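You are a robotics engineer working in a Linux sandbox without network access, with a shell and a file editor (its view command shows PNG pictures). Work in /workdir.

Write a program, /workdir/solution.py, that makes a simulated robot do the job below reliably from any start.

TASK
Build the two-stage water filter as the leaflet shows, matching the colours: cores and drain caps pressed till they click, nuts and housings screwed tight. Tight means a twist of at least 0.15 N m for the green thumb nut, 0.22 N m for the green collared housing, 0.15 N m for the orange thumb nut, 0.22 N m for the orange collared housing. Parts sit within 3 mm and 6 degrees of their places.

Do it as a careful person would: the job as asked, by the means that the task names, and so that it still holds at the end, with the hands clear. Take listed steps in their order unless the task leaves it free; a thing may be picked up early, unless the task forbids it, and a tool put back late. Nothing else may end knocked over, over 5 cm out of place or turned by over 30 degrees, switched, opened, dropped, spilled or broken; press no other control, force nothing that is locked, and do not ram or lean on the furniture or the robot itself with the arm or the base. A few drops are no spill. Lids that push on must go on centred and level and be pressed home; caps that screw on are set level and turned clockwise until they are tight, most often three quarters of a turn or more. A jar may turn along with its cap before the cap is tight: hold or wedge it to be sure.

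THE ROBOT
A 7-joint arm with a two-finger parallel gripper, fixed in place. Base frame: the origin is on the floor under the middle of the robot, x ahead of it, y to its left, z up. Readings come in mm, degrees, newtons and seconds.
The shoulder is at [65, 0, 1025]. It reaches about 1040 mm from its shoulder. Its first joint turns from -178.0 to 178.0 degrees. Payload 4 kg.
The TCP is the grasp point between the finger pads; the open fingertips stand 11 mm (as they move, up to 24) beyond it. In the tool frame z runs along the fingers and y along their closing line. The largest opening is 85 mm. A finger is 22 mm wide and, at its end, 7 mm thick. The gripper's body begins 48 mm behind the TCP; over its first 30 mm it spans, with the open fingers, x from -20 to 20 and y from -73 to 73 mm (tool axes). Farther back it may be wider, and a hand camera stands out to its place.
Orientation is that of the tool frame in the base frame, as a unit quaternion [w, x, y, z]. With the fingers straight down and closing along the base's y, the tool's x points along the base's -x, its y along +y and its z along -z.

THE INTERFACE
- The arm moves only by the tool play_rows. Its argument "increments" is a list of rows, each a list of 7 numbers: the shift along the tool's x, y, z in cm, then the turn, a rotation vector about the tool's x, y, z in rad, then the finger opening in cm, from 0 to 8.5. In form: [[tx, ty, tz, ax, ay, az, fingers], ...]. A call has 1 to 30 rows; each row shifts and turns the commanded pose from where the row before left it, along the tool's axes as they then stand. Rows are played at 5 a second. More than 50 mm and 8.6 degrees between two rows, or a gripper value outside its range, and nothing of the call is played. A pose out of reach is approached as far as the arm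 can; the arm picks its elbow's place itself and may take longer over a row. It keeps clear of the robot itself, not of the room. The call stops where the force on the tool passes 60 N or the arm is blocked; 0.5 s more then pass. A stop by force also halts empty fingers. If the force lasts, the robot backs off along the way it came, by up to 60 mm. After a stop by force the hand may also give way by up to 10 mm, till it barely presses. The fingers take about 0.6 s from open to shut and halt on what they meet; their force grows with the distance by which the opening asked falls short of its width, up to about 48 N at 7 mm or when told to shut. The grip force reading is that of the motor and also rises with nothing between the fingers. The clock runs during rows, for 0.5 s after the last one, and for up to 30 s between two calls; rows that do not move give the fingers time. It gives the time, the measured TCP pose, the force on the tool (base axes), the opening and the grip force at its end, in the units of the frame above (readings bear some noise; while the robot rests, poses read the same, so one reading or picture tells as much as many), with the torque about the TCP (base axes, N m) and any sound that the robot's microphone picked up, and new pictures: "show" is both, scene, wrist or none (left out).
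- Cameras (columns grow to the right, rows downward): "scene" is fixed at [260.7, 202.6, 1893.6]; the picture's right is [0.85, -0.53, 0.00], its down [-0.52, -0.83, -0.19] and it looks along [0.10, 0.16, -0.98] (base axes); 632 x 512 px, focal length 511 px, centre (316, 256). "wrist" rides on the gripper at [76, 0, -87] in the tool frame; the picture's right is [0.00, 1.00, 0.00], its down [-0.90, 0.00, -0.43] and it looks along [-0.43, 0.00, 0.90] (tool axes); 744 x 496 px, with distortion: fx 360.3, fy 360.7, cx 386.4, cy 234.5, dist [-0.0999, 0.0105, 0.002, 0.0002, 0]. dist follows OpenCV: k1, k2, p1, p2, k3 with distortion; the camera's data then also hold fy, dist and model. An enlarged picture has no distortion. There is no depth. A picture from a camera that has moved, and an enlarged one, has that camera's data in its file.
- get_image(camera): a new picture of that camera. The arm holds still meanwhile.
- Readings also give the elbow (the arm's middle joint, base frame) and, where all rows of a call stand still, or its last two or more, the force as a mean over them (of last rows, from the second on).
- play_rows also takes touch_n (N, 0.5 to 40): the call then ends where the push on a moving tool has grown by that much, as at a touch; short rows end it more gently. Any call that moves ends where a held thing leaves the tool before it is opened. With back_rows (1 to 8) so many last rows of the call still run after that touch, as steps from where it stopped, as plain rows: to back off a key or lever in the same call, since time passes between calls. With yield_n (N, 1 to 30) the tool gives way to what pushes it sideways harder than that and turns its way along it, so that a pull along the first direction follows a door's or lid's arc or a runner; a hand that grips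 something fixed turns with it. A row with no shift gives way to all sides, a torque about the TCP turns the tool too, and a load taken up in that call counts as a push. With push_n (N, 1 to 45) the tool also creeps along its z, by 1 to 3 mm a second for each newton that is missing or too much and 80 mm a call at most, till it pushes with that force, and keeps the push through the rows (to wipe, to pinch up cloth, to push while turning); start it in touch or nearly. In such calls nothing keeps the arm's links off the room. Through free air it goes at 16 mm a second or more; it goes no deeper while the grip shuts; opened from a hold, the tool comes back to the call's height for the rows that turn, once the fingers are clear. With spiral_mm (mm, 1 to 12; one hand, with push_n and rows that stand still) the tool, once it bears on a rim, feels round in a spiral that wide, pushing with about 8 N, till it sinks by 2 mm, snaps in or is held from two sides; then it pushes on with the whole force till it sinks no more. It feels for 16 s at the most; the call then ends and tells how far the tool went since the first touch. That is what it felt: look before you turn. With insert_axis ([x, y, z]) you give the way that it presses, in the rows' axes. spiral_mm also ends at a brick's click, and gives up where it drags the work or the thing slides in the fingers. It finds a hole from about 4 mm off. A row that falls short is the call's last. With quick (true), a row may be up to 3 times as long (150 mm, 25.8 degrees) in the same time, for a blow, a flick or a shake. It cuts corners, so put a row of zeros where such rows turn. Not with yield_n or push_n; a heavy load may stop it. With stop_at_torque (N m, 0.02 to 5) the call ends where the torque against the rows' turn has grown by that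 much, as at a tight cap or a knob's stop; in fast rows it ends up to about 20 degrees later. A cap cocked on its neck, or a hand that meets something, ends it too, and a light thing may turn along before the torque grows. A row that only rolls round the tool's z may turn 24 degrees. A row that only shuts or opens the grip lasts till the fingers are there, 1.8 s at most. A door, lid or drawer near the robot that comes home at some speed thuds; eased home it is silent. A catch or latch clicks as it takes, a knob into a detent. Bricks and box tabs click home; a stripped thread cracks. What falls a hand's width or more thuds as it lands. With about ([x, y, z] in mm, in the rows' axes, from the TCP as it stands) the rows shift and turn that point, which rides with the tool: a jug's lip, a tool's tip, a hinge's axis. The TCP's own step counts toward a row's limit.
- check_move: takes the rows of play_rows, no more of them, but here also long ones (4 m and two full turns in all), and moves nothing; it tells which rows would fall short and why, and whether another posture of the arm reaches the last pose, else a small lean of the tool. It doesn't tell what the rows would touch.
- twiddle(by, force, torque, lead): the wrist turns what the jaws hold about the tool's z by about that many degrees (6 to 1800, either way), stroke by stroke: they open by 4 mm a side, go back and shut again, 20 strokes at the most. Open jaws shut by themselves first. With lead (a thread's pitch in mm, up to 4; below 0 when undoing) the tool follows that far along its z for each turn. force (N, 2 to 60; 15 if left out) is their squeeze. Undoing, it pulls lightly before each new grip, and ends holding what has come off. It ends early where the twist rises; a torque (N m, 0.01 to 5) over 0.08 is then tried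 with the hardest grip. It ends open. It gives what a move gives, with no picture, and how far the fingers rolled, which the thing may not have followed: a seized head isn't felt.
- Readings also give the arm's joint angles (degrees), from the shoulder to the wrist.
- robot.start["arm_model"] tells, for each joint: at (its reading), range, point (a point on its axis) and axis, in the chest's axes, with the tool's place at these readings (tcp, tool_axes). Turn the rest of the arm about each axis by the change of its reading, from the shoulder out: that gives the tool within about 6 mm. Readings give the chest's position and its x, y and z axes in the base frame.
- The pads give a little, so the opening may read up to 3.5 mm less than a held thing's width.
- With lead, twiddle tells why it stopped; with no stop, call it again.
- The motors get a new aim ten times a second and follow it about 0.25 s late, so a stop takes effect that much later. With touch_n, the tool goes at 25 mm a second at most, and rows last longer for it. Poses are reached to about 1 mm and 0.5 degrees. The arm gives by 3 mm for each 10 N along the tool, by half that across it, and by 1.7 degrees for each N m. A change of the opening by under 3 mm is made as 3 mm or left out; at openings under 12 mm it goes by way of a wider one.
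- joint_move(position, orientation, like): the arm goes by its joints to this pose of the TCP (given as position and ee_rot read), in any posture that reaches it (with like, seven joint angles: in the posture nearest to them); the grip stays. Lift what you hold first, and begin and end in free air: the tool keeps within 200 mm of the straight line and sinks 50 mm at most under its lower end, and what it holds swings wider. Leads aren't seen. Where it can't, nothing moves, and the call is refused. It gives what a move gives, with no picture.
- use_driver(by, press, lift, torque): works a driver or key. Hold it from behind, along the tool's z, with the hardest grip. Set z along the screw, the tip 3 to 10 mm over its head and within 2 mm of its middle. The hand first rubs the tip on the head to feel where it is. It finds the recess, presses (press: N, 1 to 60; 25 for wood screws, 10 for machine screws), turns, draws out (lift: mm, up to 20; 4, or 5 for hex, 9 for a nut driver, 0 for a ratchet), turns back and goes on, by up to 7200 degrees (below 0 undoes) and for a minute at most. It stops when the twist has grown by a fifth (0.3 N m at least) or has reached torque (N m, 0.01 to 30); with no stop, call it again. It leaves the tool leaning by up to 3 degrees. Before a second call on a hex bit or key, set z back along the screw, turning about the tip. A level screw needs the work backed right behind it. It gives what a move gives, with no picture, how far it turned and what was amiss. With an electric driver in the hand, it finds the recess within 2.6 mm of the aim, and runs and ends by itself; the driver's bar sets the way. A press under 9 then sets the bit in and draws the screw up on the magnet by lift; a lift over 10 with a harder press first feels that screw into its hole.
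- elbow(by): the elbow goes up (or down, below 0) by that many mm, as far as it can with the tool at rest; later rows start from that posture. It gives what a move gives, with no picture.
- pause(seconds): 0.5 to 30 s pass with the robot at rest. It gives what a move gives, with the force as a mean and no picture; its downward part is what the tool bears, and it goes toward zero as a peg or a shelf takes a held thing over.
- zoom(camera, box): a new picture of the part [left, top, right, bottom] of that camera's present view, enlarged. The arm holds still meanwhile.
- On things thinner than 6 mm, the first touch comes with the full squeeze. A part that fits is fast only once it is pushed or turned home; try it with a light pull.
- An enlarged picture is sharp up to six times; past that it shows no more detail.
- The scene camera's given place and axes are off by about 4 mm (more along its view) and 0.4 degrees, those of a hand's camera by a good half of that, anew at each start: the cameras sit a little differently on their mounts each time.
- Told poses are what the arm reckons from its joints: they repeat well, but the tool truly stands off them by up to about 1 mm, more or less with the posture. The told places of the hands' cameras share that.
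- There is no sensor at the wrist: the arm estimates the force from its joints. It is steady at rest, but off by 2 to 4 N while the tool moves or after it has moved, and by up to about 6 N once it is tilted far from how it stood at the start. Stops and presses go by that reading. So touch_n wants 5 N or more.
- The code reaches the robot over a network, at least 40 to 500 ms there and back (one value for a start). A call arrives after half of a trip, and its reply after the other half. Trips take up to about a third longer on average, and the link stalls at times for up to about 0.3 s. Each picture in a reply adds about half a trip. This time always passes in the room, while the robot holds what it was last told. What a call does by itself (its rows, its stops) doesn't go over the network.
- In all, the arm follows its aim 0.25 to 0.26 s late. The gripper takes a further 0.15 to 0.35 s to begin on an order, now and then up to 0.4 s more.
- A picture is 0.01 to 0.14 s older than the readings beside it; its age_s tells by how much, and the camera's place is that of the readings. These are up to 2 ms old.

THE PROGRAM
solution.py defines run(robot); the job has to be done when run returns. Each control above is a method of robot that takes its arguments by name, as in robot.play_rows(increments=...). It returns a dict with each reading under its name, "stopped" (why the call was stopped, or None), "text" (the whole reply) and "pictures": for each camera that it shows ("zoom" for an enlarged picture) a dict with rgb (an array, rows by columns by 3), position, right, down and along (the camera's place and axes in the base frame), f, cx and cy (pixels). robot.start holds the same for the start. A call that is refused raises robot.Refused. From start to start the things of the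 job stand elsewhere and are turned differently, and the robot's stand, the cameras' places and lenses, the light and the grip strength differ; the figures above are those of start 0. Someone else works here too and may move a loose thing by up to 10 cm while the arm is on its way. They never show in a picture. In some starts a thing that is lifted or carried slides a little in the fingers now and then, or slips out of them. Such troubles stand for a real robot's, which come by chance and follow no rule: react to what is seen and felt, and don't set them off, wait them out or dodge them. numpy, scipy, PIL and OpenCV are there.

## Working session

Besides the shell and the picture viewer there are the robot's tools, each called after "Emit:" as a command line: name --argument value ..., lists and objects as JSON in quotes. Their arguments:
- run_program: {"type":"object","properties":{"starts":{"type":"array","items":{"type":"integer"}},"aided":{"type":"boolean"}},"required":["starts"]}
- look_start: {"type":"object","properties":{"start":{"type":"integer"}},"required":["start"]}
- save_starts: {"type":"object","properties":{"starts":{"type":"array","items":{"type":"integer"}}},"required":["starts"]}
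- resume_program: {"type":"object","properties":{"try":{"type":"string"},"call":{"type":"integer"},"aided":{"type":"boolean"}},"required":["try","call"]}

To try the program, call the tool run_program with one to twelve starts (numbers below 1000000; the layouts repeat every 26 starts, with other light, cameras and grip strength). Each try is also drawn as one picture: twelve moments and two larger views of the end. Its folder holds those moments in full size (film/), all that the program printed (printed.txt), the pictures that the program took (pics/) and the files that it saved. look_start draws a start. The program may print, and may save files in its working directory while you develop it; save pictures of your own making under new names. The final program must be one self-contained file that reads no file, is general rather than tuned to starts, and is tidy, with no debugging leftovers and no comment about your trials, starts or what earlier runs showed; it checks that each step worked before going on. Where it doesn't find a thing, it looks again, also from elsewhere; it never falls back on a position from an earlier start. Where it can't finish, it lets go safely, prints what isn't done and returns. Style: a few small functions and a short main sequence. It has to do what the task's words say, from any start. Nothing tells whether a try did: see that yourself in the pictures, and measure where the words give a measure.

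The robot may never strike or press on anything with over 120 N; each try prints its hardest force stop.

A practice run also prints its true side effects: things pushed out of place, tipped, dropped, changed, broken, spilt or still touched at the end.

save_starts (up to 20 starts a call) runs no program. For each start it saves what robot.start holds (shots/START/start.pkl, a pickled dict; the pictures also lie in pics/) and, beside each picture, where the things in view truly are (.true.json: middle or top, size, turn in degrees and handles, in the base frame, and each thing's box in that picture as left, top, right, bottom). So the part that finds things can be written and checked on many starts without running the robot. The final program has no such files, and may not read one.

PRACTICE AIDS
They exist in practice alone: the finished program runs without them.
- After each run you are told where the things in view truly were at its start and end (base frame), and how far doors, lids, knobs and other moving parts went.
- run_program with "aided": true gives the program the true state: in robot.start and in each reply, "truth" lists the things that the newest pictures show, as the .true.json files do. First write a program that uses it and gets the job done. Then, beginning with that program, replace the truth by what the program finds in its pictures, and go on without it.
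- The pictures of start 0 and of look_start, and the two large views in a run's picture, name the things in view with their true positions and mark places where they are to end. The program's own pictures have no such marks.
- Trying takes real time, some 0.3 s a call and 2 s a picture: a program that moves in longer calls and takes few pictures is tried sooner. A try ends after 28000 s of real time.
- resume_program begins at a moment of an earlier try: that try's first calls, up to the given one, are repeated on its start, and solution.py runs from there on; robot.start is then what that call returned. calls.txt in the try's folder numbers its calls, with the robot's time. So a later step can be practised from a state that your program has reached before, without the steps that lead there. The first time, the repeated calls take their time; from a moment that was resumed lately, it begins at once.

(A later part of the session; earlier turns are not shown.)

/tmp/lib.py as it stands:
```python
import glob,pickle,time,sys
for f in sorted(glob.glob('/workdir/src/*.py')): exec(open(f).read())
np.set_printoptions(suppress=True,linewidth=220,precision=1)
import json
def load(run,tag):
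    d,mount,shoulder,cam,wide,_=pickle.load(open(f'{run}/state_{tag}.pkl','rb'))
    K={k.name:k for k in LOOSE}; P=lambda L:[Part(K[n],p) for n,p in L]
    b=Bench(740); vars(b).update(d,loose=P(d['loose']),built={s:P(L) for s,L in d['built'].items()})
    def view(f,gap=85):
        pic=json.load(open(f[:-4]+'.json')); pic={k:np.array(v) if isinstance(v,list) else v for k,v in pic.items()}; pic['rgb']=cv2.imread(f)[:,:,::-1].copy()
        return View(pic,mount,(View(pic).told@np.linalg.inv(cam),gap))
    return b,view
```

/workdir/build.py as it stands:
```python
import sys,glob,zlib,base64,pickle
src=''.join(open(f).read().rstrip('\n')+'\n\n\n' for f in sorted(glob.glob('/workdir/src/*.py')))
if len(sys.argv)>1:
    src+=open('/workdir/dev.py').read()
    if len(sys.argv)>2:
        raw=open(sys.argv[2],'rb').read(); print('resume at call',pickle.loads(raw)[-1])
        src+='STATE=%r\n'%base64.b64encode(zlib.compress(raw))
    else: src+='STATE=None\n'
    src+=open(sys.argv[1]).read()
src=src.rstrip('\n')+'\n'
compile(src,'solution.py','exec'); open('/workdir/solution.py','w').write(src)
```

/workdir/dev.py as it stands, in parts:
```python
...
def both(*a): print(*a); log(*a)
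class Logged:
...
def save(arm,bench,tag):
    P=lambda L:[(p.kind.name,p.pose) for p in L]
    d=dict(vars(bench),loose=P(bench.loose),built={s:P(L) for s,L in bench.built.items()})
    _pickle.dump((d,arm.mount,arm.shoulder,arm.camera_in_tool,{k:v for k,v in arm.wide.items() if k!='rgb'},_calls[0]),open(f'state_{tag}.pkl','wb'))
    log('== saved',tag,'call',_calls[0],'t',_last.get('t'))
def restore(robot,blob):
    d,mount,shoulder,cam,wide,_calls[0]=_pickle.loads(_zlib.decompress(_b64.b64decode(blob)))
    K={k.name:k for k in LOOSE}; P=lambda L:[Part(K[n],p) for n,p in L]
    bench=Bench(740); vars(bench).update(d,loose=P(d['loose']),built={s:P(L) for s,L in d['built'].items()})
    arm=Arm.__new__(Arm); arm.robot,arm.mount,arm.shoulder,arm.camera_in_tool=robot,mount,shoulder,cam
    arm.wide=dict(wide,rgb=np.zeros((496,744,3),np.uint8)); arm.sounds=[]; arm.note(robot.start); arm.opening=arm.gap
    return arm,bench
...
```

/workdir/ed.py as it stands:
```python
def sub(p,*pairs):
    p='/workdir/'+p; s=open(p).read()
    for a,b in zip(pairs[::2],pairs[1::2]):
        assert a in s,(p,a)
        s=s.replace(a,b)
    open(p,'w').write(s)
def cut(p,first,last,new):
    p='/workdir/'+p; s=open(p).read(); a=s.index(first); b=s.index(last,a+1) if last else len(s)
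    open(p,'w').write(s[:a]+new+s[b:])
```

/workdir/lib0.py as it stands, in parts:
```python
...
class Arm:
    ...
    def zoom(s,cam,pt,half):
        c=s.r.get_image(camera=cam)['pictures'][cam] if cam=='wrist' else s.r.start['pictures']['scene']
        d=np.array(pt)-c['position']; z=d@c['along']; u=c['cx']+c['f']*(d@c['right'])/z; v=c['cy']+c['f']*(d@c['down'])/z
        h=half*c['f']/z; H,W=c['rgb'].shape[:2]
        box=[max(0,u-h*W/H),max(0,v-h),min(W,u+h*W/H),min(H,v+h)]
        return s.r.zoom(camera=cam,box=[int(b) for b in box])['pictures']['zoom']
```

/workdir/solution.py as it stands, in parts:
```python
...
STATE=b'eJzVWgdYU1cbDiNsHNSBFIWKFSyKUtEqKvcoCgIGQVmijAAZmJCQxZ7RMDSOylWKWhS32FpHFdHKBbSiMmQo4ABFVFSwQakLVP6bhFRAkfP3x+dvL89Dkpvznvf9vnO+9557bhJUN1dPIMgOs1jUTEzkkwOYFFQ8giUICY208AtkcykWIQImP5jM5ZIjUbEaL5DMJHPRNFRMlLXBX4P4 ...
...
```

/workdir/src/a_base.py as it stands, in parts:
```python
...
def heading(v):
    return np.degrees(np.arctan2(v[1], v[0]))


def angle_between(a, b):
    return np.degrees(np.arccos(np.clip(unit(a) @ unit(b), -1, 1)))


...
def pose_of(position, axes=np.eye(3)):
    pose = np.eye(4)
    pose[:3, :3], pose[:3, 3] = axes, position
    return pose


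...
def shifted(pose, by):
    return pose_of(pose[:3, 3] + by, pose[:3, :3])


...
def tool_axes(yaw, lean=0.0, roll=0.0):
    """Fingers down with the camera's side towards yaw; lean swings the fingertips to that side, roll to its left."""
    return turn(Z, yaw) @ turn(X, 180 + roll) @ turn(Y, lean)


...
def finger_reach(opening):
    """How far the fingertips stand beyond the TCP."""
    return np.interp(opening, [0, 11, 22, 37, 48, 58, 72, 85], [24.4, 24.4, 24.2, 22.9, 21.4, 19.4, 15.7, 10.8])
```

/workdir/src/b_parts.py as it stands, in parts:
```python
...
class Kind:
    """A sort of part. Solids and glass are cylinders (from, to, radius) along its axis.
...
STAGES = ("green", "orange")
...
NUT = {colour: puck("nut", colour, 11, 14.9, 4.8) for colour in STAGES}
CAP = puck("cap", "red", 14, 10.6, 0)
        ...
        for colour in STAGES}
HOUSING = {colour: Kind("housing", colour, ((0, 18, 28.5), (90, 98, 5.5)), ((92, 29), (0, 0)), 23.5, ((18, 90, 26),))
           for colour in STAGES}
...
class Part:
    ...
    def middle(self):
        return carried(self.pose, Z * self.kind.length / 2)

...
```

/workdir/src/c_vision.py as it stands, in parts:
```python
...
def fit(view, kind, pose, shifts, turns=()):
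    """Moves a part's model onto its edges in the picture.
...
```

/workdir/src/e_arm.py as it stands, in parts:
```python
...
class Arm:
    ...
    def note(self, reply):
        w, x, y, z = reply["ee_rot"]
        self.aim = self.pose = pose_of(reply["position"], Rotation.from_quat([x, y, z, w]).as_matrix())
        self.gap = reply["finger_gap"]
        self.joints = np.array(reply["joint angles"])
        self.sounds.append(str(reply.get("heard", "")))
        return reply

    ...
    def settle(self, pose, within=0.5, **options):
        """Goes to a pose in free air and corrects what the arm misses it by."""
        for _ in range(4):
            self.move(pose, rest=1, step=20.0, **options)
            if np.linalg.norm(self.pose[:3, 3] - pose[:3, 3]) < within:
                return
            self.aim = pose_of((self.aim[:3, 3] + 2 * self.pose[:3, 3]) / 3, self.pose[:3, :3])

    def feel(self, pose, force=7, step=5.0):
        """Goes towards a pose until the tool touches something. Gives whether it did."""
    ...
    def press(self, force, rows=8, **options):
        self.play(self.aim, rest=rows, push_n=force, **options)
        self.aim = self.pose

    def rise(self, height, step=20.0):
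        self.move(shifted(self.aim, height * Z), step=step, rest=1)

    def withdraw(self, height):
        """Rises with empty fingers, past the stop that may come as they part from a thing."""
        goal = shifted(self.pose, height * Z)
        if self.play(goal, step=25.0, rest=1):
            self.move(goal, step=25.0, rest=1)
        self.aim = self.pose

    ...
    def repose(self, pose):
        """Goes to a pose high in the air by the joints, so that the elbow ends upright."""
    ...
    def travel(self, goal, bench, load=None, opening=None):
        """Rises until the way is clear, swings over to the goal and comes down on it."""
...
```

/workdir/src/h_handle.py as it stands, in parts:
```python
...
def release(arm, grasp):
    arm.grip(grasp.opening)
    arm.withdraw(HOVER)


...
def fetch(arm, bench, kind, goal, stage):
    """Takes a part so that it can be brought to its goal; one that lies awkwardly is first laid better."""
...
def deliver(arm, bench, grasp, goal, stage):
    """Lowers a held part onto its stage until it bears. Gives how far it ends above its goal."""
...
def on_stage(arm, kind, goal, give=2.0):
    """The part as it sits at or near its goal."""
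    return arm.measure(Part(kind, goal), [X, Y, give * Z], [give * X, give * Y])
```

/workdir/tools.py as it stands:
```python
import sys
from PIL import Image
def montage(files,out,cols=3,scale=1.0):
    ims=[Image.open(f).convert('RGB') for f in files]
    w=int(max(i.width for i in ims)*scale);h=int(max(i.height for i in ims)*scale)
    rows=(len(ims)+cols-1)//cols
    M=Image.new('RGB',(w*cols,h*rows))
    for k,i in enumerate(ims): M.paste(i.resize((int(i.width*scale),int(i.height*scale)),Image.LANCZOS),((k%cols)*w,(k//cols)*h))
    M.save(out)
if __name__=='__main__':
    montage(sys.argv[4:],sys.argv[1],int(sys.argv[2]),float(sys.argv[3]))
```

Emit:
resume_program --try "025_start0" --call 425 --aided true

```text
start 0: the program ran to its end; ended at 986 s after 51 calls; force stops 0; side effects: filter a nut is still touched; picture: runs/026_start0/film.png
truly, at the start (base frame, mm): housing seal middle [605.0, 243.0, 760.0], turned -39.0 degrees; white felt pad middle [243.0, 544.0, 745.0], turned 120.0 degrees; black carbon disc middle [223.0, 736.0, 745.0], turned -144.0 degrees; white felt pad middle [219.0, 644.0, 745.0], turned 17.0 degrees; black carbon disc middle [186.0, 502.0, 745.0], turned 137.0 degrees; white felt pad middle [255.0, 398.0, 745.0], turned -39.0 degrees; housing seal middle [677.0, 185.0, 760.0], turned -39.0 degrees; yellow strainer disc middle [70.0, 609.0, 744.0], turned -139.0 degrees; blue softener ring middle [88.0, 697.0, 746.0], turned 117.0 degrees; blue softener ring middle [319.0, 726.0, 746.0], turned -118.0 degrees; blue softener ring middle [390.0, 567.0, 746.0], turned -130.0 degrees; yellow strainer disc middle [427.0, 620.0, 744.0], turned -119.0 degrees; green core tube middle [338.0, 336.0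, 752.0], turned 160.0 degrees; green thumb nut middle [471.0, 536.0, 745.0], turned -48.0 degrees; green collared housing middle [787.0, 122.0, 768.0], turned -3.0 degrees; red drain cap middle [768.0, 353.0, 747.0], turned -109.0 degrees
truly, at the end (base frame, mm): housing seal middle [446.0, 451.0, 786.0], turned -37.0 degrees; white felt pad middle [447.0, 452.0, 828.0], turned 119.0 degrees; black carbon disc middle [447.0, 451.0, 838.0], turned -144.0 degrees; white felt pad middle [446.0, 452.0, 848.0], turned 21.0 degrees; black carbon disc middle [447.0, 452.0, 818.0], turned 137.0 degrees; white felt pad middle [447.0, 451.0, 808.0], turned -35.0 degrees; housing seal middle [522.0, 376.0, 786.0], turned -37.0 degrees; yellow strainer disc middle [522.0, 377.0, 807.0], turned -140.0 degrees; blue softener ring middle [522.0, 377.0, 828.0], turned 111.0 degrees; blue softener ring middle [522.0, 376.0, 839.0], turned -119.0 degrees; blue softener ring middle [522.0, 376.0, 817.0], turned -131.0 degrees; yellow strainer disc middle [523.0, 376.0, 849.0], turned -119.0 degrees; green core tube middle [447.0, 451.0, 827.0], turned -91.0 degrees; green thumb nut middle [447.0, 451.0, 858.0], turned 177.0 degrees; green collared housing middle [787.0, 122.0, 768.0], turned -3.0 degrees; red drain cap middle [768.0, 353.0, 747.0], turned -109.0 degrees
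919.8 [446.9, 451.0, 879.1] [-0.05, -0.29, -0.09] the twist at the wrist rose to the torque asked for 232.0 4 None
[[-105.0]]
932.0 [446.9, 451.1, 879.0] [-0.07, -0.27, 0.04] the twist at the wrist rose to the torque asked for 11.0 2 None
[[-117.0]]
944.1 [447.1, 450.9, 878.8] [-0.24, -0.3, -0.03] the twist at the wrist rose to the torque asked for 1.0 2 None
[[-122.0]]
(np.float64(43.4), 0.14, None, [[-123.0]]) (np.float64(42.6), 0.22, None, '') (np.float64(41.8), 0.25, None, '') (np.float64(40.7), 0.24, None, [[-126.0]]) (np.float64(39.5), 0.16, None, '') (np.float64(38.7), 0.32, None, '') (np.float64(33.4), 0.18, None, [[-133.0]]) (np.float64(28.4), 0.15, None, '') (np.float64(23.3), 0.11, None, '') (np.float64(18.5), 0.11, None, [[-147.0]]) (np.float64(13.6), 0.27, None, '') (np.float64(8.6), 0.32, None, '') (np.float64(3.6), 0.03, None, [[-150.0]]) (np.float64(-1.5), -0.07, None, '') (np.float64(-6.7), 0.07, None, '') (np.float64(-11.6), 0.13, None, [[-156.0]]) (np.float64(-16.3), 0.02, None, '') (np.float64(-21.6), 0.1, None, '') (np.float64(-26.6), 0.1, None, [[-169.0]]) (np.float64(-31.3), 0.13, None, '') (np.float64(-36.6), 0.13, None, '') (np.float64(-40.9), 0.36, None, [[177.0]])
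```

```bash
cd /workdir && grep saved runs/026_start0/log.txt; cat > exp.py <<'E'
def tw(arm,**k):
    r=arm.note(arm.robot.twiddle(**k)); arm.opening=arm.gap; both(k['torque'],r['t'],r['stopped'],r['fingers rolled'],r['strokes'],r.get('heard'),turned(arm,'green thumb')); return r
def turned(arm,name):
    return [[v for k,v in t.items() if 'turn' in k or k=='yaw'] for t in arm.robot.get_image(camera='wrist').get('truth',[]) if name in t['name']]
def run(robot):
    robot=Logged(robot)
    arm,bench=restore(robot,STATE)
    s='green'; K=NUT[s]; goal=pose_of(bench.bosses[s]+53*Z); A=tool_axes(heading(bench.middle-arm.shoulder))
    pose=pose_of(goal[:3,3]+(3+finger_reach(29))*Z,A)
    arm.travel(shifted(pose,30*Z),bench,opening=40); arm.settle(shifted(pose,20*Z)); arm.feel(pose)
    for t in (0.25,0.3,0.35,0.4,0.5,0.65,0.8,1.0):
        r=tw(arm,by=240,torque=t,lead=1.25)
        if r.get('heard'): break
E
python3 build.py exp.py runs/026_start0/state_nuts.pkl
```

```text
== saved nuts call 439 t 948.3
resume at call 439
```

Emit:
resume_program --try "026_start0" --call 439 --aided true

```text
start 0: the program ran to its end; ended at 1099 s after 22 calls; force stops 0; side effects: none; picture: runs/027_start0/film.png
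truly, at the start (base frame, mm): housing seal middle [605.0, 243.0, 760.0], turned -39.0 degrees; white felt pad middle [243.0, 544.0, 745.0], turned 120.0 degrees; black carbon disc middle [223.0, 736.0, 745.0], turned -144.0 degrees; white felt pad middle [219.0, 644.0, 745.0], turned 17.0 degrees; black carbon disc middle [186.0, 502.0, 745.0], turned 137.0 degrees; white felt pad middle [255.0, 398.0, 745.0], turned -39.0 degrees; housing seal middle [677.0, 185.0, 760.0], turned -39.0 degrees; yellow strainer disc middle [70.0, 609.0, 744.0], turned -139.0 degrees; blue softener ring middle [88.0, 697.0, 746.0], turned 117.0 degrees; blue softener ring middle [319.0, 726.0, 746.0], turned -118.0 degrees; blue softener ring middle [390.0, 567.0, 746.0], turned -130.0 degrees; yellow strainer disc middle [427.0, 620.0, 744.0], turned -119.0 degrees; green core tube middle [338.0, 336.0, 752.0], turned 160.0 degrees; green thumb nut middle [471.0, 536.0, 745.0], turned -48.0 degrees; green collared housing middle [787.0, 122.0, 768.0], turned -3.0 degrees; red drain cap middle [768.0, 353.0, 747.0], turned -109.0 degrees
truly, at the end (base frame, mm): housing seal middle [446.0, 451.0, 786.0], turned -37.0 degrees; white felt pad middle [447.0, 452.0, 828.0], turned 119.0 degrees; black carbon disc middle [447.0, 451.0, 838.0], turned -143.0 degrees; white felt pad middle [447.0, 451.0, 848.0], turned 21.0 degrees; black carbon disc middle [447.0, 452.0, 818.0], turned 137.0 degrees; white felt pad middle [447.0, 451.0, 808.0], turned -35.0 degrees; housing seal middle [522.0, 376.0, 786.0], turned -37.0 degrees; yellow strainer disc middle [522.0, 377.0, 807.0], turned -140.0 degrees; blue softener ring middle [522.0, 377.0, 828.0], turned 111.0 degrees; blue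 softener ring middle [522.0, 376.0, 839.0], turned -119.0 degrees; blue softener ring middle [522.0, 376.0, 817.0], turned -131.0 degrees; yellow strainer disc middle [523.0, 376.0, 849.0], turned -119.0 degrees; green core tube middle [447.0, 451.0, 827.0], turned -91.0 degrees; green thumb nut middle [447.0, 451.0, 858.0], turned 144.0 degrees; green collared housing middle [787.0, 122.0, 768.0], turned -3.0 degrees; red drain cap middle [768.0, 353.0, 747.0], turned -109.0 degrees
0.25 968.6 the twist at the wrist rose to the torque asked for 11.0 2 None [[-139.0]]
0.3 980.5 the twist at the wrist rose to the torque asked for 1.0 2 None [[-141.0]]
0.35 992.6 the twist at the wrist rose to the torque asked for 1.0 2 None [[-134.0]]
0.4 1009.1 the twist at the wrist rose to the torque asked for 96.0 3 None [[144.0]]
0.5 1021.4 the twist at the wrist rose to the torque asked for 1.0 2 None [[144.0]]
0.65 1033.5 the twist at the wrist rose to the torque asked for 1.0 2 None [[144.0]]
0.8 1066.0 the twist at the wrist rose to the torque asked for 209.0 3 None [[144.0]]
1.0 1098.6 None 240.0 3 None [[144.0]]
```

```bash
cd /workdir && cat > exp.py <<'E'
def tw(arm,name,**k):
    r=arm.note(arm.robot.twiddle(**k)); arm.opening=arm.gap; both(k['torque'],r['t'],r['position'],r['stopped'],r['fingers rolled'],r['strokes'],r.get('heard'),turned(arm,name)); return r
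def turned(arm,name):
    return [[v for k,v in t.items() if 'turn' in k or k in('yaw','foot_top_z','tilt')] for t in arm.robot.get_image(camera='wrist').get('truth',[]) if name in t['name']]
def run(robot):
    robot=Logged(robot)
    arm,bench=restore(robot,STATE)
    A=tool_axes(heading(bench.middle-arm.shoulder))
    try:
      for s in STAGES[:1]:
        K=HOUSING[s]; goal=pose_of(bench.bosses[s]-12*Z)
        g=fetch(arm,bench,K,goal,s); save(arm,bench,'held'); short=deliver(arm,bench,g,goal,s); both('short',short,turned(arm,s+' coll')); release(arm,g)
        bench.built[s].append(Part(K,shifted(goal,short*Z))); save(arm,bench,'on'+s)
        pose=pose_of(goal[:3,3]+(short+62+finger_reach(52))*Z,A)
        arm.travel(shifted(pose,70*Z),bench,opening=85); p=on_stage(arm,K,shifted(goal,short*Z)); both(p.pose[:3,3],turned(arm,s+' coll'))
        arm.settle(shifted(pose,30*Z),opening=66); arm.feel(pose)
        for t in (0.25,0.25,0.25,0.3,0.4,0.5,0.7,1.0):
            r=tw(arm,s+' coll',by=360,torque=t,lead=2)
            if r.get('heard'): break
        arm.withdraw(70); p=on_stage(arm,K,goal); both(p.pose[:3,3])
    except Trouble as e: both(e)
E
python3 build.py exp.py runs/026_start0/state_nuts.pkl
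```

```text
resume at call 439
```

Emit:
resume_program --try "026_start0" --call 439 --aided true

```text
start 0: the program ran to its end; ended at 1193 s after 60 calls; force stops 0; side effects: none; picture: runs/028_start0/film.png
truly, at the start (base frame, mm): housing seal middle [605.0, 243.0, 760.0], turned -39.0 degrees; white felt pad middle [243.0, 544.0, 745.0], turned 120.0 degrees; black carbon disc middle [223.0, 736.0, 745.0], turned -144.0 degrees; white felt pad middle [219.0, 644.0, 745.0], turned 17.0 degrees; black carbon disc middle [186.0, 502.0, 745.0], turned 137.0 degrees; white felt pad middle [255.0, 398.0, 745.0], turned -39.0 degrees; housing seal middle [677.0, 185.0, 760.0], turned -39.0 degrees; yellow strainer disc middle [70.0, 609.0, 744.0], turned -139.0 degrees; blue softener ring middle [88.0, 697.0, 746.0], turned 117.0 degrees; blue softener ring middle [319.0, 726.0, 746.0], turned -118.0 degrees; blue softener ring middle [390.0, 567.0, 746.0], turned -130.0 degrees; yellow strainer disc middle [427.0, 620.0, 744.0], turned -119.0 degrees; green core tube middle [338.0, 336.0, 752.0], turned 160.0 degrees; green thumb nut middle [471.0, 536.0, 745.0], turned -48.0 degrees; green collared housing middle [787.0, 122.0, 768.0], turned -3.0 degrees; red drain cap middle [768.0, 353.0, 747.0], turned -109.0 degrees
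truly, at the end (base frame, mm): housing seal middle [446.0, 451.0, 786.0], turned -37.0 degrees; white felt pad middle [447.0, 452.0, 828.0], turned 119.0 degrees; black carbon disc middle [447.0, 451.0, 838.0], turned -143.0 degrees; white felt pad middle [446.0, 452.0, 848.0], turned 22.0 degrees; black carbon disc middle [447.0, 452.0, 818.0], turned 137.0 degrees; white felt pad middle [447.0, 451.0, 808.0], turned -35.0 degrees; housing seal middle [522.0, 376.0, 786.0], turned -37.0 degrees; yellow strainer disc middle [522.0, 377.0, 807.0], turned -140.0 degrees; blue softener ring middle [522.0, 377.0, 828.0], turned 111.0 degrees; blue softener ring middle [522.0, 376.0, 839.0], turned -119.0 degrees; blue softener ring middle [522.0, 376.0, 817.0], turned -131.0 degrees; yellow strainer disc middle [523.0, 376.0, 849.0], turned -119.0 degrees; green core tube middle [447.0, 451.0, 827.0], turned -91.0 degrees; green thumb nut middle [447.0, 451.0, 858.0], turned -122.0 degrees; green collared housing middle [447.0, 451.0, 837.0], turned 170.0 degrees; red drain cap middle [768.0, 353.0, 747.0], turned -109.0 degrees
short 9.36012838582144 [[-177.0, 0, [794.0, 892.0]]]
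[448.4 451.8 797.7] [[-177.0, 0, [794.0, 892.0]]]
0.25 1055.8 [447.7, 450.2, 877.6] None 360.0 3 None [[-177.0, 0, [792.0, 890.0]]]
0.25 1088.1 [447.1, 451.1, 876.7] None 360.0 3 None [[-176.0, 0, [790.0, 888.0]]]
0.25 1120.7 [447.4, 451.2, 874.9] None 360.0 3 None [[-176.0, 0, [788.0, 886.0]]]
0.3 1142.4 [447.2, 451.1, 875.6] the twist at the wrist rose to the torque asked for 2.0 2 None [[178.0, 0, [788.0, 886.0]]]
0.4 1154.4 [447.0, 451.0, 875.5] the twist at the wrist rose to the torque asked for 1.0 2 None [[176.0, 0, [788.0, 886.0]]]
0.5 1166.4 [446.9, 450.9, 875.4] the twist at the wrist rose to the torque asked for 1.0 2 None [[174.0, 0, [788.0, 886.0]]]
0.7 1178.7 [446.7, 450.9, 875.3] the twist at the wrist rose to the torque asked for 1.0 2 None [[173.0, 0, [788.0, 886.0]]]
1.0 1191.2 [446.9, 450.8, 875.5] the twist at the wrist rose to the torque asked for 1.0 2 None [[170.0, 0, [788.0, 886.0]]]
[448.5 451.1 791.1]
```

```bash
cd /workdir && W=150 ./L 028_start0 . 'saved ongreen' | grep -v '^ t:' ; grep fit runs/028_start0/log.txt | tail -2; python3 tools.py /tmp/m.png 2 0.9 runs/028_start0/fit_00{1,2,3,4}.jpg
```

```text
 > fetch green housing green
 > approach green housing green
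 440 p17 t 953.8 [786.4, 122.4, 913.4] gap 84.7 0.1 
 > sight
 fit 1 green housing [737.8 124.9 768.9] tilt 91.3 moved [-0. -0.1 -0.2] 0.7deg share 0.95
 < approach merit 1.3 ylr [-3.1 6. -0. ] held [-49.6 0. 0.3] cpu 2.5
 > take
 443 p6 t 957.7 [786.7, 122.4, 819.5] gap 62.9 0.0 
 444 p10 {'touch_n': 8} t 960.3 [786.4, 122.5, 773.9] gap 62.9 0.1 
 445 p2 t 962.2 [786.5, 122.8, 774.4] gap 53.2 47.7 
 446 p4 t 963.7 [786.6, 122.7, 798.7] gap 53.2 47.5 
 > set_down
 447 p30 t 970.7 [199.2, 480.8, 835.4] gap 53.2 47.8 
 448 p2 t 971.7 [199.6, 480.1, 793.3] gap 53.2 48.1 
 449 p8 {'touch_n': 6} t 974.0 [200.3, 481.0, 774.2] gap 53.2 48.6 
 450 p2 t 975.4 [200.0, 480.8, 771.5] gap 62.9 0.0 
 451 p4 t 976.8 [199.6, 481.3, 840.7] gap 62.9 0.1 
 > approach green housing green
 452 p7 t 979.4 [200.0, 479.8, 890.6] gap 84.7 0.0 
 > sight
 fit 2 green housing [248.3 464.1 769.3] tilt 91.7 moved [ 0.1 -0.6 0.3] 0.4deg share 0.97
 < approach merit 5.1 ylr [163.4 -36. -0. ] held [-41.3 -0. 34.8] cpu 1.1
 > take
 455 p14 t 984.7 [197.2, 479.3, 817.7] gap 62.9 0.0 
 456 p2 t 985.7 [197.2, 479.4, 818.0] gap 62.9 0.1 
 457 p2 t 986.7 [197.1, 479.3, 817.8] gap 62.9 0.1 
 458 p2 t 987.8 [196.3, 480.0, 818.3] gap 62.9 0.0 
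 459 p2 t 988.8 [196.4, 480.1, 818.3] gap 62.9 0.0 
 460 p10 {'touch_n': 8} t 991.5 [197.7, 479.5, 773.1] gap 62.9 0.0 
 461 p2 t 993.4 [197.4, 479.0, 773.5] gap 53.2 47.5 
 462 p4 t 994.8 [197.4, 479.7, 798.0] gap 53.2 47.4 
 < fetch merit 5.1 ylr [163.5 -35.7 -0. ] held [-40.7 0.2 34.3] cpu 4.1
== saved held call 462 t 994.8
 > deliver green
 463 p30 t 1002.4 [443.7, 450.4, 939.2] gap 53.2 47.1 
 464 p3 t 1003.7 [444.1, 450.5, 937.9] gap 53.2 47.5 
 > in_hand
 fit 3 green housing [449.2 451.8 890.1] tilt 0.3 moved [-0. 0.3 5.2] 0.9deg share 1.00
 < in_hand merit 5.1 ylr [10.1 55.5 0.3] held [-36.4 -0.2 31.4] cpu 0.1
 466 p3 t 1005.2 [444.1, 449.9, 916.6] gap 53.2 47.3 
 467 p2 t 1006.3 [444.1, 449.9, 918.1] gap 53.2 47.8 
 468 p2 t 1007.3 [443.6, 450.4, 918.1] gap 53.2 47.8 
 469 p2 t 1008.3 [443.1, 449.5, 919.0] gap 53.2 47.7 
 470 p17 {'touch_n': 7} t 1016.3 [441.7, 449.9, 845.2] gap 52.8 47.2 row 17: TOUCH 
 < deliver 9.4
short 9.36012838582144 [[-177.0, 0, [794.0, 892.0]]]
 472 p2 t 1017.9 [441.8, 450.0, 845.4] gap 62.9 0.1 
 473 p4 t 1019.4 [442.0, 450.4, 915.0] gap 62.9 0.0 
== saved ongreen call 473 t 1019.4
 474 p27 t 1025.8 [448.4, 451.1, 950.4] gap 85.1 0.1 
 fit 4 green housing [448.4 451.8 797.7] tilt 0.8 moved [0.3 0.5 0.3] 0.8deg share 0.99
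[448.4 451.8 797.7] [[-177.0, 0, [794.0, 892.0]]]
 477 p4 t 1027.7 [448.1, 452.0, 910.2] gap 66.3 0.1 
 478 p2 t 1028.7 [449.1, 451.4, 910.5] gap 66.3 0.0 
 479 p2 t 1029.8 [447.9, 450.8, 910.3] gap 66.3 0.0 
 480 p2 t 1030.8 [448.2, 451.8, 910.2] gap 66.3 0.1 
 481 p7 {'touch_n': 7} t 1032.9 [448.2, 451.6, 879.3] gap 66.3 0.1 
 482 twid 0 {'by': 360, 'torque': 0.25, 'lead': 2} t 1055.8 [447.7, 450.2, 877.6] gap 65.9 0.0 
0.25 1055.8 [447.7, 450.2, 877.6] None 360.0 3 None [[-177.0, 0, [792.0, 890.0]]]
 484 twid 0 {'by': 360, 'torque': 0.25, 'lead': 2} t 1088.1 [447.1, 451.1, 876.7] gap 65.9 0.1 
0.25 1088.1 [447.1, 451.1, 876.7] None 360.0 3 None [[-176.0, 0, [790.0, 888.0]]]
 486 twid 0 {'by': 360, 'torque': 0.25, 'lead': 2} t 1120.7 [447.4, 451.2, 874.9] gap 65.9 0.1 
0.25 1120.7 [447.4, 451.2, 874.9] None 360.0 3 None [[-176.0, 0, [788.0, 886.0]]]
 488 twid 0 {'by': 360, 'torque': 0.3, 'lead': 2} t 1142.4 [447.2, 451.1, 875.6] gap 66.9 0.1 the twist at the wrist rose to the torque asked for 
0.3 1142.4 [447.2, 451.1, 875.6] the twist at the wrist rose to the torque asked for 2.0 2 None [[178.0, 0, [788.0, 886.0]]]
 490 twid 0 {'by': 360, 'torque': 0.4, 'lead': 2} t 1154.4 [447.0, 451.0, 875.5] gap 65.5 0.0 the twist at the wrist rose to the torque asked for 
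0.4 1154.4 [447.0, 451.0, 875.5] the twist at the wrist rose to the torque asked for 1.0 2 None [[176.0, 0, [788.0, 886.0]]]
 492 twid 0 {'by': 360, 'torque': 0.5, 'lead': 2} t 1166.4 [446.9, 450.9, 875.4] gap 65.5 0.0 the twist at the wrist rose to the torque asked for 
0.5 1166.4 [446.9, 450.9, 875.4] the twist at the wrist rose to the torque asked for 1.0 2 None [[174.0, 0, [788.0, 886.0]]]
 494 twid 0 {'by': 360, 'torque': 0.7, 'lead': 2} t 1178.7 [446.7, 450.9, 875.3] gap 65.5 0.0 the twist at the wrist rose to the torque asked for 
0.7 1178.7 [446.7, 450.9, 875.3] the twist at the wrist rose to the torque asked for 1.0 2 None [[173.0, 0, [788.0, 886.0]]]
 496 twid 0 {'by': 360, 'torque': 1.0, 'lead': 2} t 1191.2 [446.9, 450.8, 875.5] gap 65.5 0.2 the twist at the wrist rose to the torque asked for 
1.0 1191.2 [446.9, 450.8, 875.5] the twist at the wrist rose to the torque asked for 1.0 2 None [[170.0, 0, [788.0, 886.0]]]
 498 p4 t 1192.8 [446.9, 450.8, 945.7] gap 65.5 0.1 
 fit 5 green housing [448.5 451.1 791.1] tilt 0.8 moved [ 0.4 -0.3 3. ] 0.8deg share 0.98
[448.5 451.1 791.1]
      fit 4 green housing [448.4 451.8 797.7] tilt 0.8 moved [0.3 0.5 0.3] 0.8deg share 0.99
      fit 5 green housing [448.5 451.1 791.1] tilt 0.8 moved [ 0.4 -0.3  3. ] 0.8deg share 0.98
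```

View /tmp/m.png

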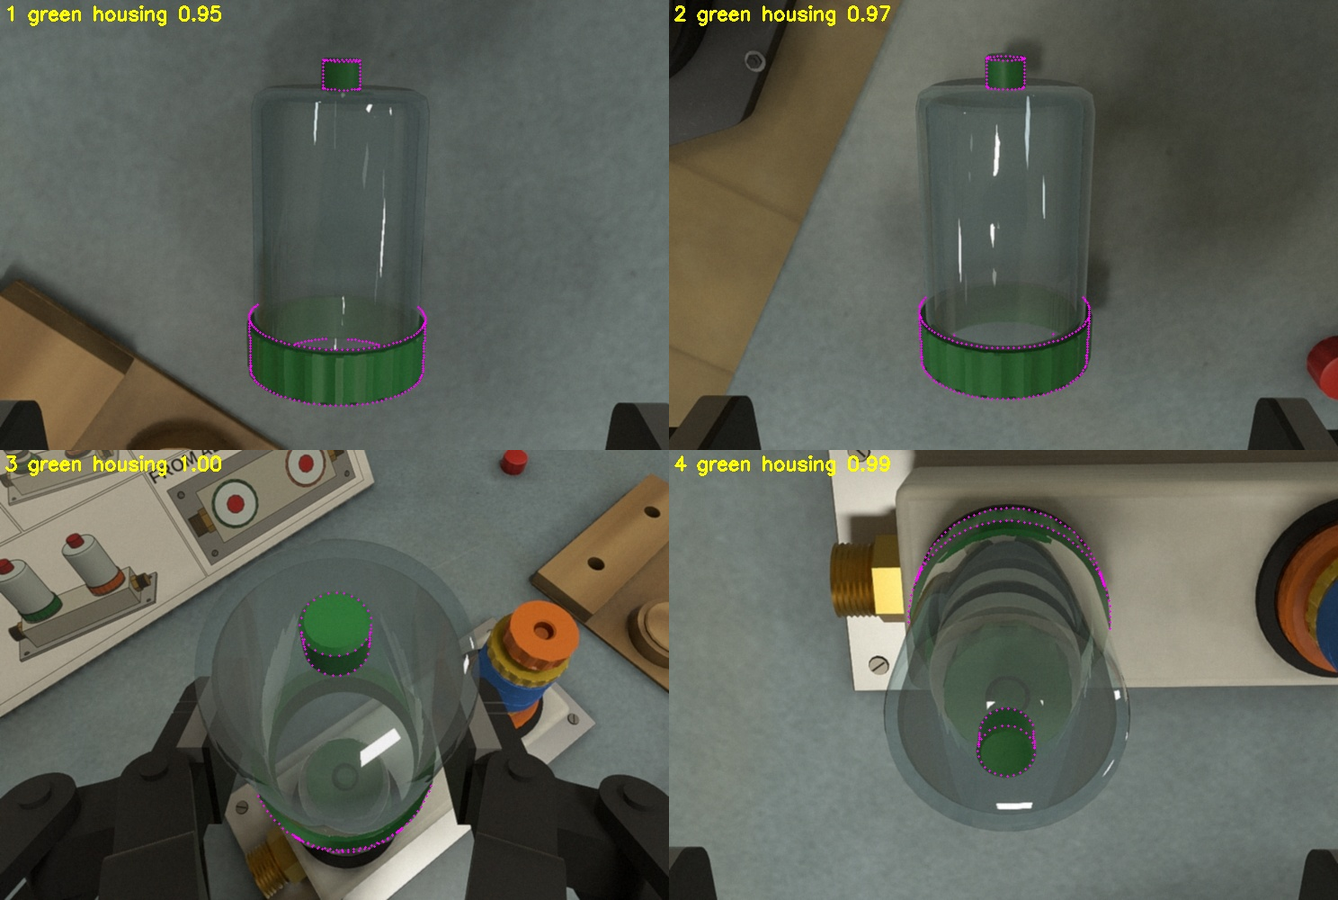

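```bash
cd /workdir && ls runs/028_start0/pics/*zoom.png | tr '\n' ' '; cat > /tmp/q.py <<'E'
exec(open('/tmp/lib.py').read())
b,view=load('runs/028_start0','ongreen')
Fs=sorted(glob.glob('runs/028_start0/pics/*zoom.png'))
cases=[(Fs[2],53.2,[449.2,451.8,886.5]),(Fs[3],85,[448.2,451.4,794]),(Fs[4],65,[448.2,451.4,788])]
for rc,rn,top in [(28.5,5.5,98),(29,5.5,98),(28.5,5.75,98),(29,5.75,98),(29,6,98),(29.3,5.75,98),(28.8,5.65,98)]:
    K=Kind('housing','green',((0,18,rc),(90,top,rn)),((92,29),(0,0)),23.5,((18,90,26.6),))
    out=[]
    for f,gap,p in cases:
        pose,sh=fit(view(f,gap),K,pose_of(p),[X,Y,2*Z],[2*X,2*Y]); out+=[pose[:3,3]-p,round(angle_between(pose[:3,2],Z),1),round(sh,2)]
    print(rc,rn,*out)
E
python3 /tmp/q.py
```

```text
runs/028_start0/pics/506_zoom.png runs/028_start0/pics/518_zoom.png runs/028_start0/pics/530_zoom.png runs/028_start0/pics/540_zoom.png runs/028_start0/pics/567_zoom.png 28.5 5.5 [ 0. -0.  4.] 0.4 1.0 [0.  0.3 2.3] 0.6 0.99 [ 0.2 -0.3  2.9] 0.8 0.99
29 5.5 [0.9 0.3 4.6] 1.1 1.0 [-0.7 -0.4 -0. ] 0.6 0.98 [-0.8 -0.7  0.1] 0.7 0.96
28.5 5.75 [-0.1 -0.   2.1] 0.3 1.0 [0.  0.3 1.9] 0.4 0.99 [ 0.3 -0.3  2.8] 0.6 0.99
29 5.75 [0.6 0.1 1.9] 0.2 1.0 [-0.7 -0.3  0.2] 0.4 0.99 [-0.7 -0.7  0.6] 0.6 0.98
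29 6 [0.5 0.1 0.2] 0.6 1.0 [-0.8 -0.5 -1.3] 0.1 0.98 [-0.7 -0.7 -0.5] 0.3 0.98
29.3 5.75 [1.  0.3 2. ] 0.3 1.0 [-1.1 -0.7 -0.8] 0.4 0.99 [-1.2 -0.9 -0.5] 0.6 0.97
28.8 5.65 [0.4 0.1 2.8] 0.3 1.0 [-0.3 -0.1  1.3] 0.5 0.99 [-0.2 -0.5  1.7] 0.6 0.98
```

```bash
cd /workdir && python3 - <<'E'
from ed import *
sub('src/b_parts.py','((0, 18, 28.5), (90, 98, 5.5)), ((92, 29), (0, 0)), 23.5, ((18, 90, 26),)','((0, 18, 28.8), (90, 98, 5.9)), ((92, 29), (0, 0)), 23.5, ((18, 90, 26.7),)')
E
cat > exp.py <<'E'
def turned(arm,name):
    return [[v for k,v in t.items() if k in('centre','foot_top_z','tilt')] for t in arm.robot.get_image(camera='wrist').get('truth',[]) if name in t['name']]
def run(robot):
    robot=Logged(robot)
    arm,bench=restore(robot,STATE); _calls[0]=499
    A=tool_axes(heading(bench.middle-arm.shoulder))
    bench.built['green'][-1].pose[2,3]=788
    arm.rise(60); arm.repose(pose_of(arm.pose[:3,3],A))
    try:
        s='green'; K=CAP; goal=pose_of(bench.bosses[s]+78*Z)
        bench.loose=[p for p in bench.loose if p.kind is not CAP or p.middle[0]>700]
        g=fetch(arm,bench,K,goal,s); save(arm,bench,'held'); short=deliver(arm,bench,g,goal,s); both('short',short,turned(arm,'cap')); save(arm,bench,'capon')
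        for f in (8,15,25,45):
            arm.sounds=[]; arm.press(f); both(f,arm.pose[2,3],arm.sounds,turned(arm,'cap'))
            if 'snap' in ''.join(arm.sounds) or 'click' in ''.join(arm.sounds): break
        release(arm,g); p=on_stage(arm,K,goal); both(p.pose[:3,3],turned(arm,'cap'))
    except Trouble as e: both(e)
E
python3 build.py exp.py runs/028_start0/state_ongreen.pkl; tail -1 runs/028_start0/calls.txt
```

```text
resume at call 473
499 1192.9 s zoom
```

Emit:
resume_program --try "028_start0" --call 499 --aided true

```text
start 0: the program ran to its end; ended at 1234 s after 29 calls; force stops 0; side effects: none; picture: runs/029_start0/film.png
truly, at the start (base frame, mm): housing seal middle [605.0, 243.0, 760.0], turned -39.0 degrees; white felt pad middle [243.0, 544.0, 745.0], turned 120.0 degrees; black carbon disc middle [223.0, 736.0, 745.0], turned -144.0 degrees; white felt pad middle [219.0, 644.0, 745.0], turned 17.0 degrees; black carbon disc middle [186.0, 502.0, 745.0], turned 137.0 degrees; white felt pad middle [255.0, 398.0, 745.0], turned -39.0 degrees; housing seal middle [677.0, 185.0, 760.0], turned -39.0 degrees; yellow strainer disc middle [70.0, 609.0, 744.0], turned -139.0 degrees; blue softener ring middle [88.0, 697.0, 746.0], turned 117.0 degrees; blue softener ring middle [319.0, 726.0, 746.0], turned -118.0 degrees; blue softener ring middle [390.0, 567.0, 746.0], turned -130.0 degrees; yellow strainer disc middle [427.0, 620.0, 744.0], turned -119.0 degrees; green core tube middle [338.0, 336.0, 752.0], turned 160.0 degrees; green thumb nut middle [471.0, 536.0, 745.0], turned -48.0 degrees; green collared housing middle [787.0, 122.0, 768.0], turned -3.0 degrees; red drain cap middle [768.0, 353.0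, 747.0], turned -109.0 degrees
truly, at the end (base frame, mm): housing seal middle [446.0, 451.0, 786.0], turned -37.0 degrees; white felt pad middle [447.0, 452.0, 828.0], turned 119.0 degrees; black carbon disc middle [447.0, 451.0, 838.0], turned -143.0 degrees; white felt pad middle [446.0, 452.0, 848.0], turned 22.0 degrees; black carbon disc middle [447.0, 452.0, 818.0], turned 137.0 degrees; white felt pad middle [447.0, 451.0, 808.0], turned -35.0 degrees; housing seal middle [522.0, 376.0, 786.0], turned -37.0 degrees; yellow strainer disc middle [522.0, 377.0, 807.0], turned -140.0 degrees; blue softener ring middle [522.0, 377.0, 828.0], turned 111.0 degrees; blue softener ring middle [522.0, 376.0, 839.0], turned -119.0 degrees; blue softener ring middle [522.0, 376.0, 817.0], turned -131.0 degrees; yellow strainer disc middle [523.0, 376.0, 849.0], turned -119.0 degrees; green core tube middle [447.0, 451.0, 827.0], turned -91.0 degrees; green thumb nut middle [447.0, 451.0, 858.0], turned -122.0 degrees; green collared housing middle [447.0, 451.0, 837.0], turned 170.0 degrees; red drain cap middle [447.0, 451.0, 884.0], turned -108.0 degrees
short -0.3728867442639512 [[[447.0, 451.0, 885.0], 1, [878.0, 893.0]]]
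8 909.0 [''] [[[447.0, 451.0, 885.0], 1, [878.0, 892.0]]]
15 907.8 ['snap'] [[[447.0, 451.0, 884.0], 1, [877.0, 891.0]]]
[447.2 450.9 875.6] [[[447.0, 451.0, 884.0], 0, [877.0, 891.0]]]
```

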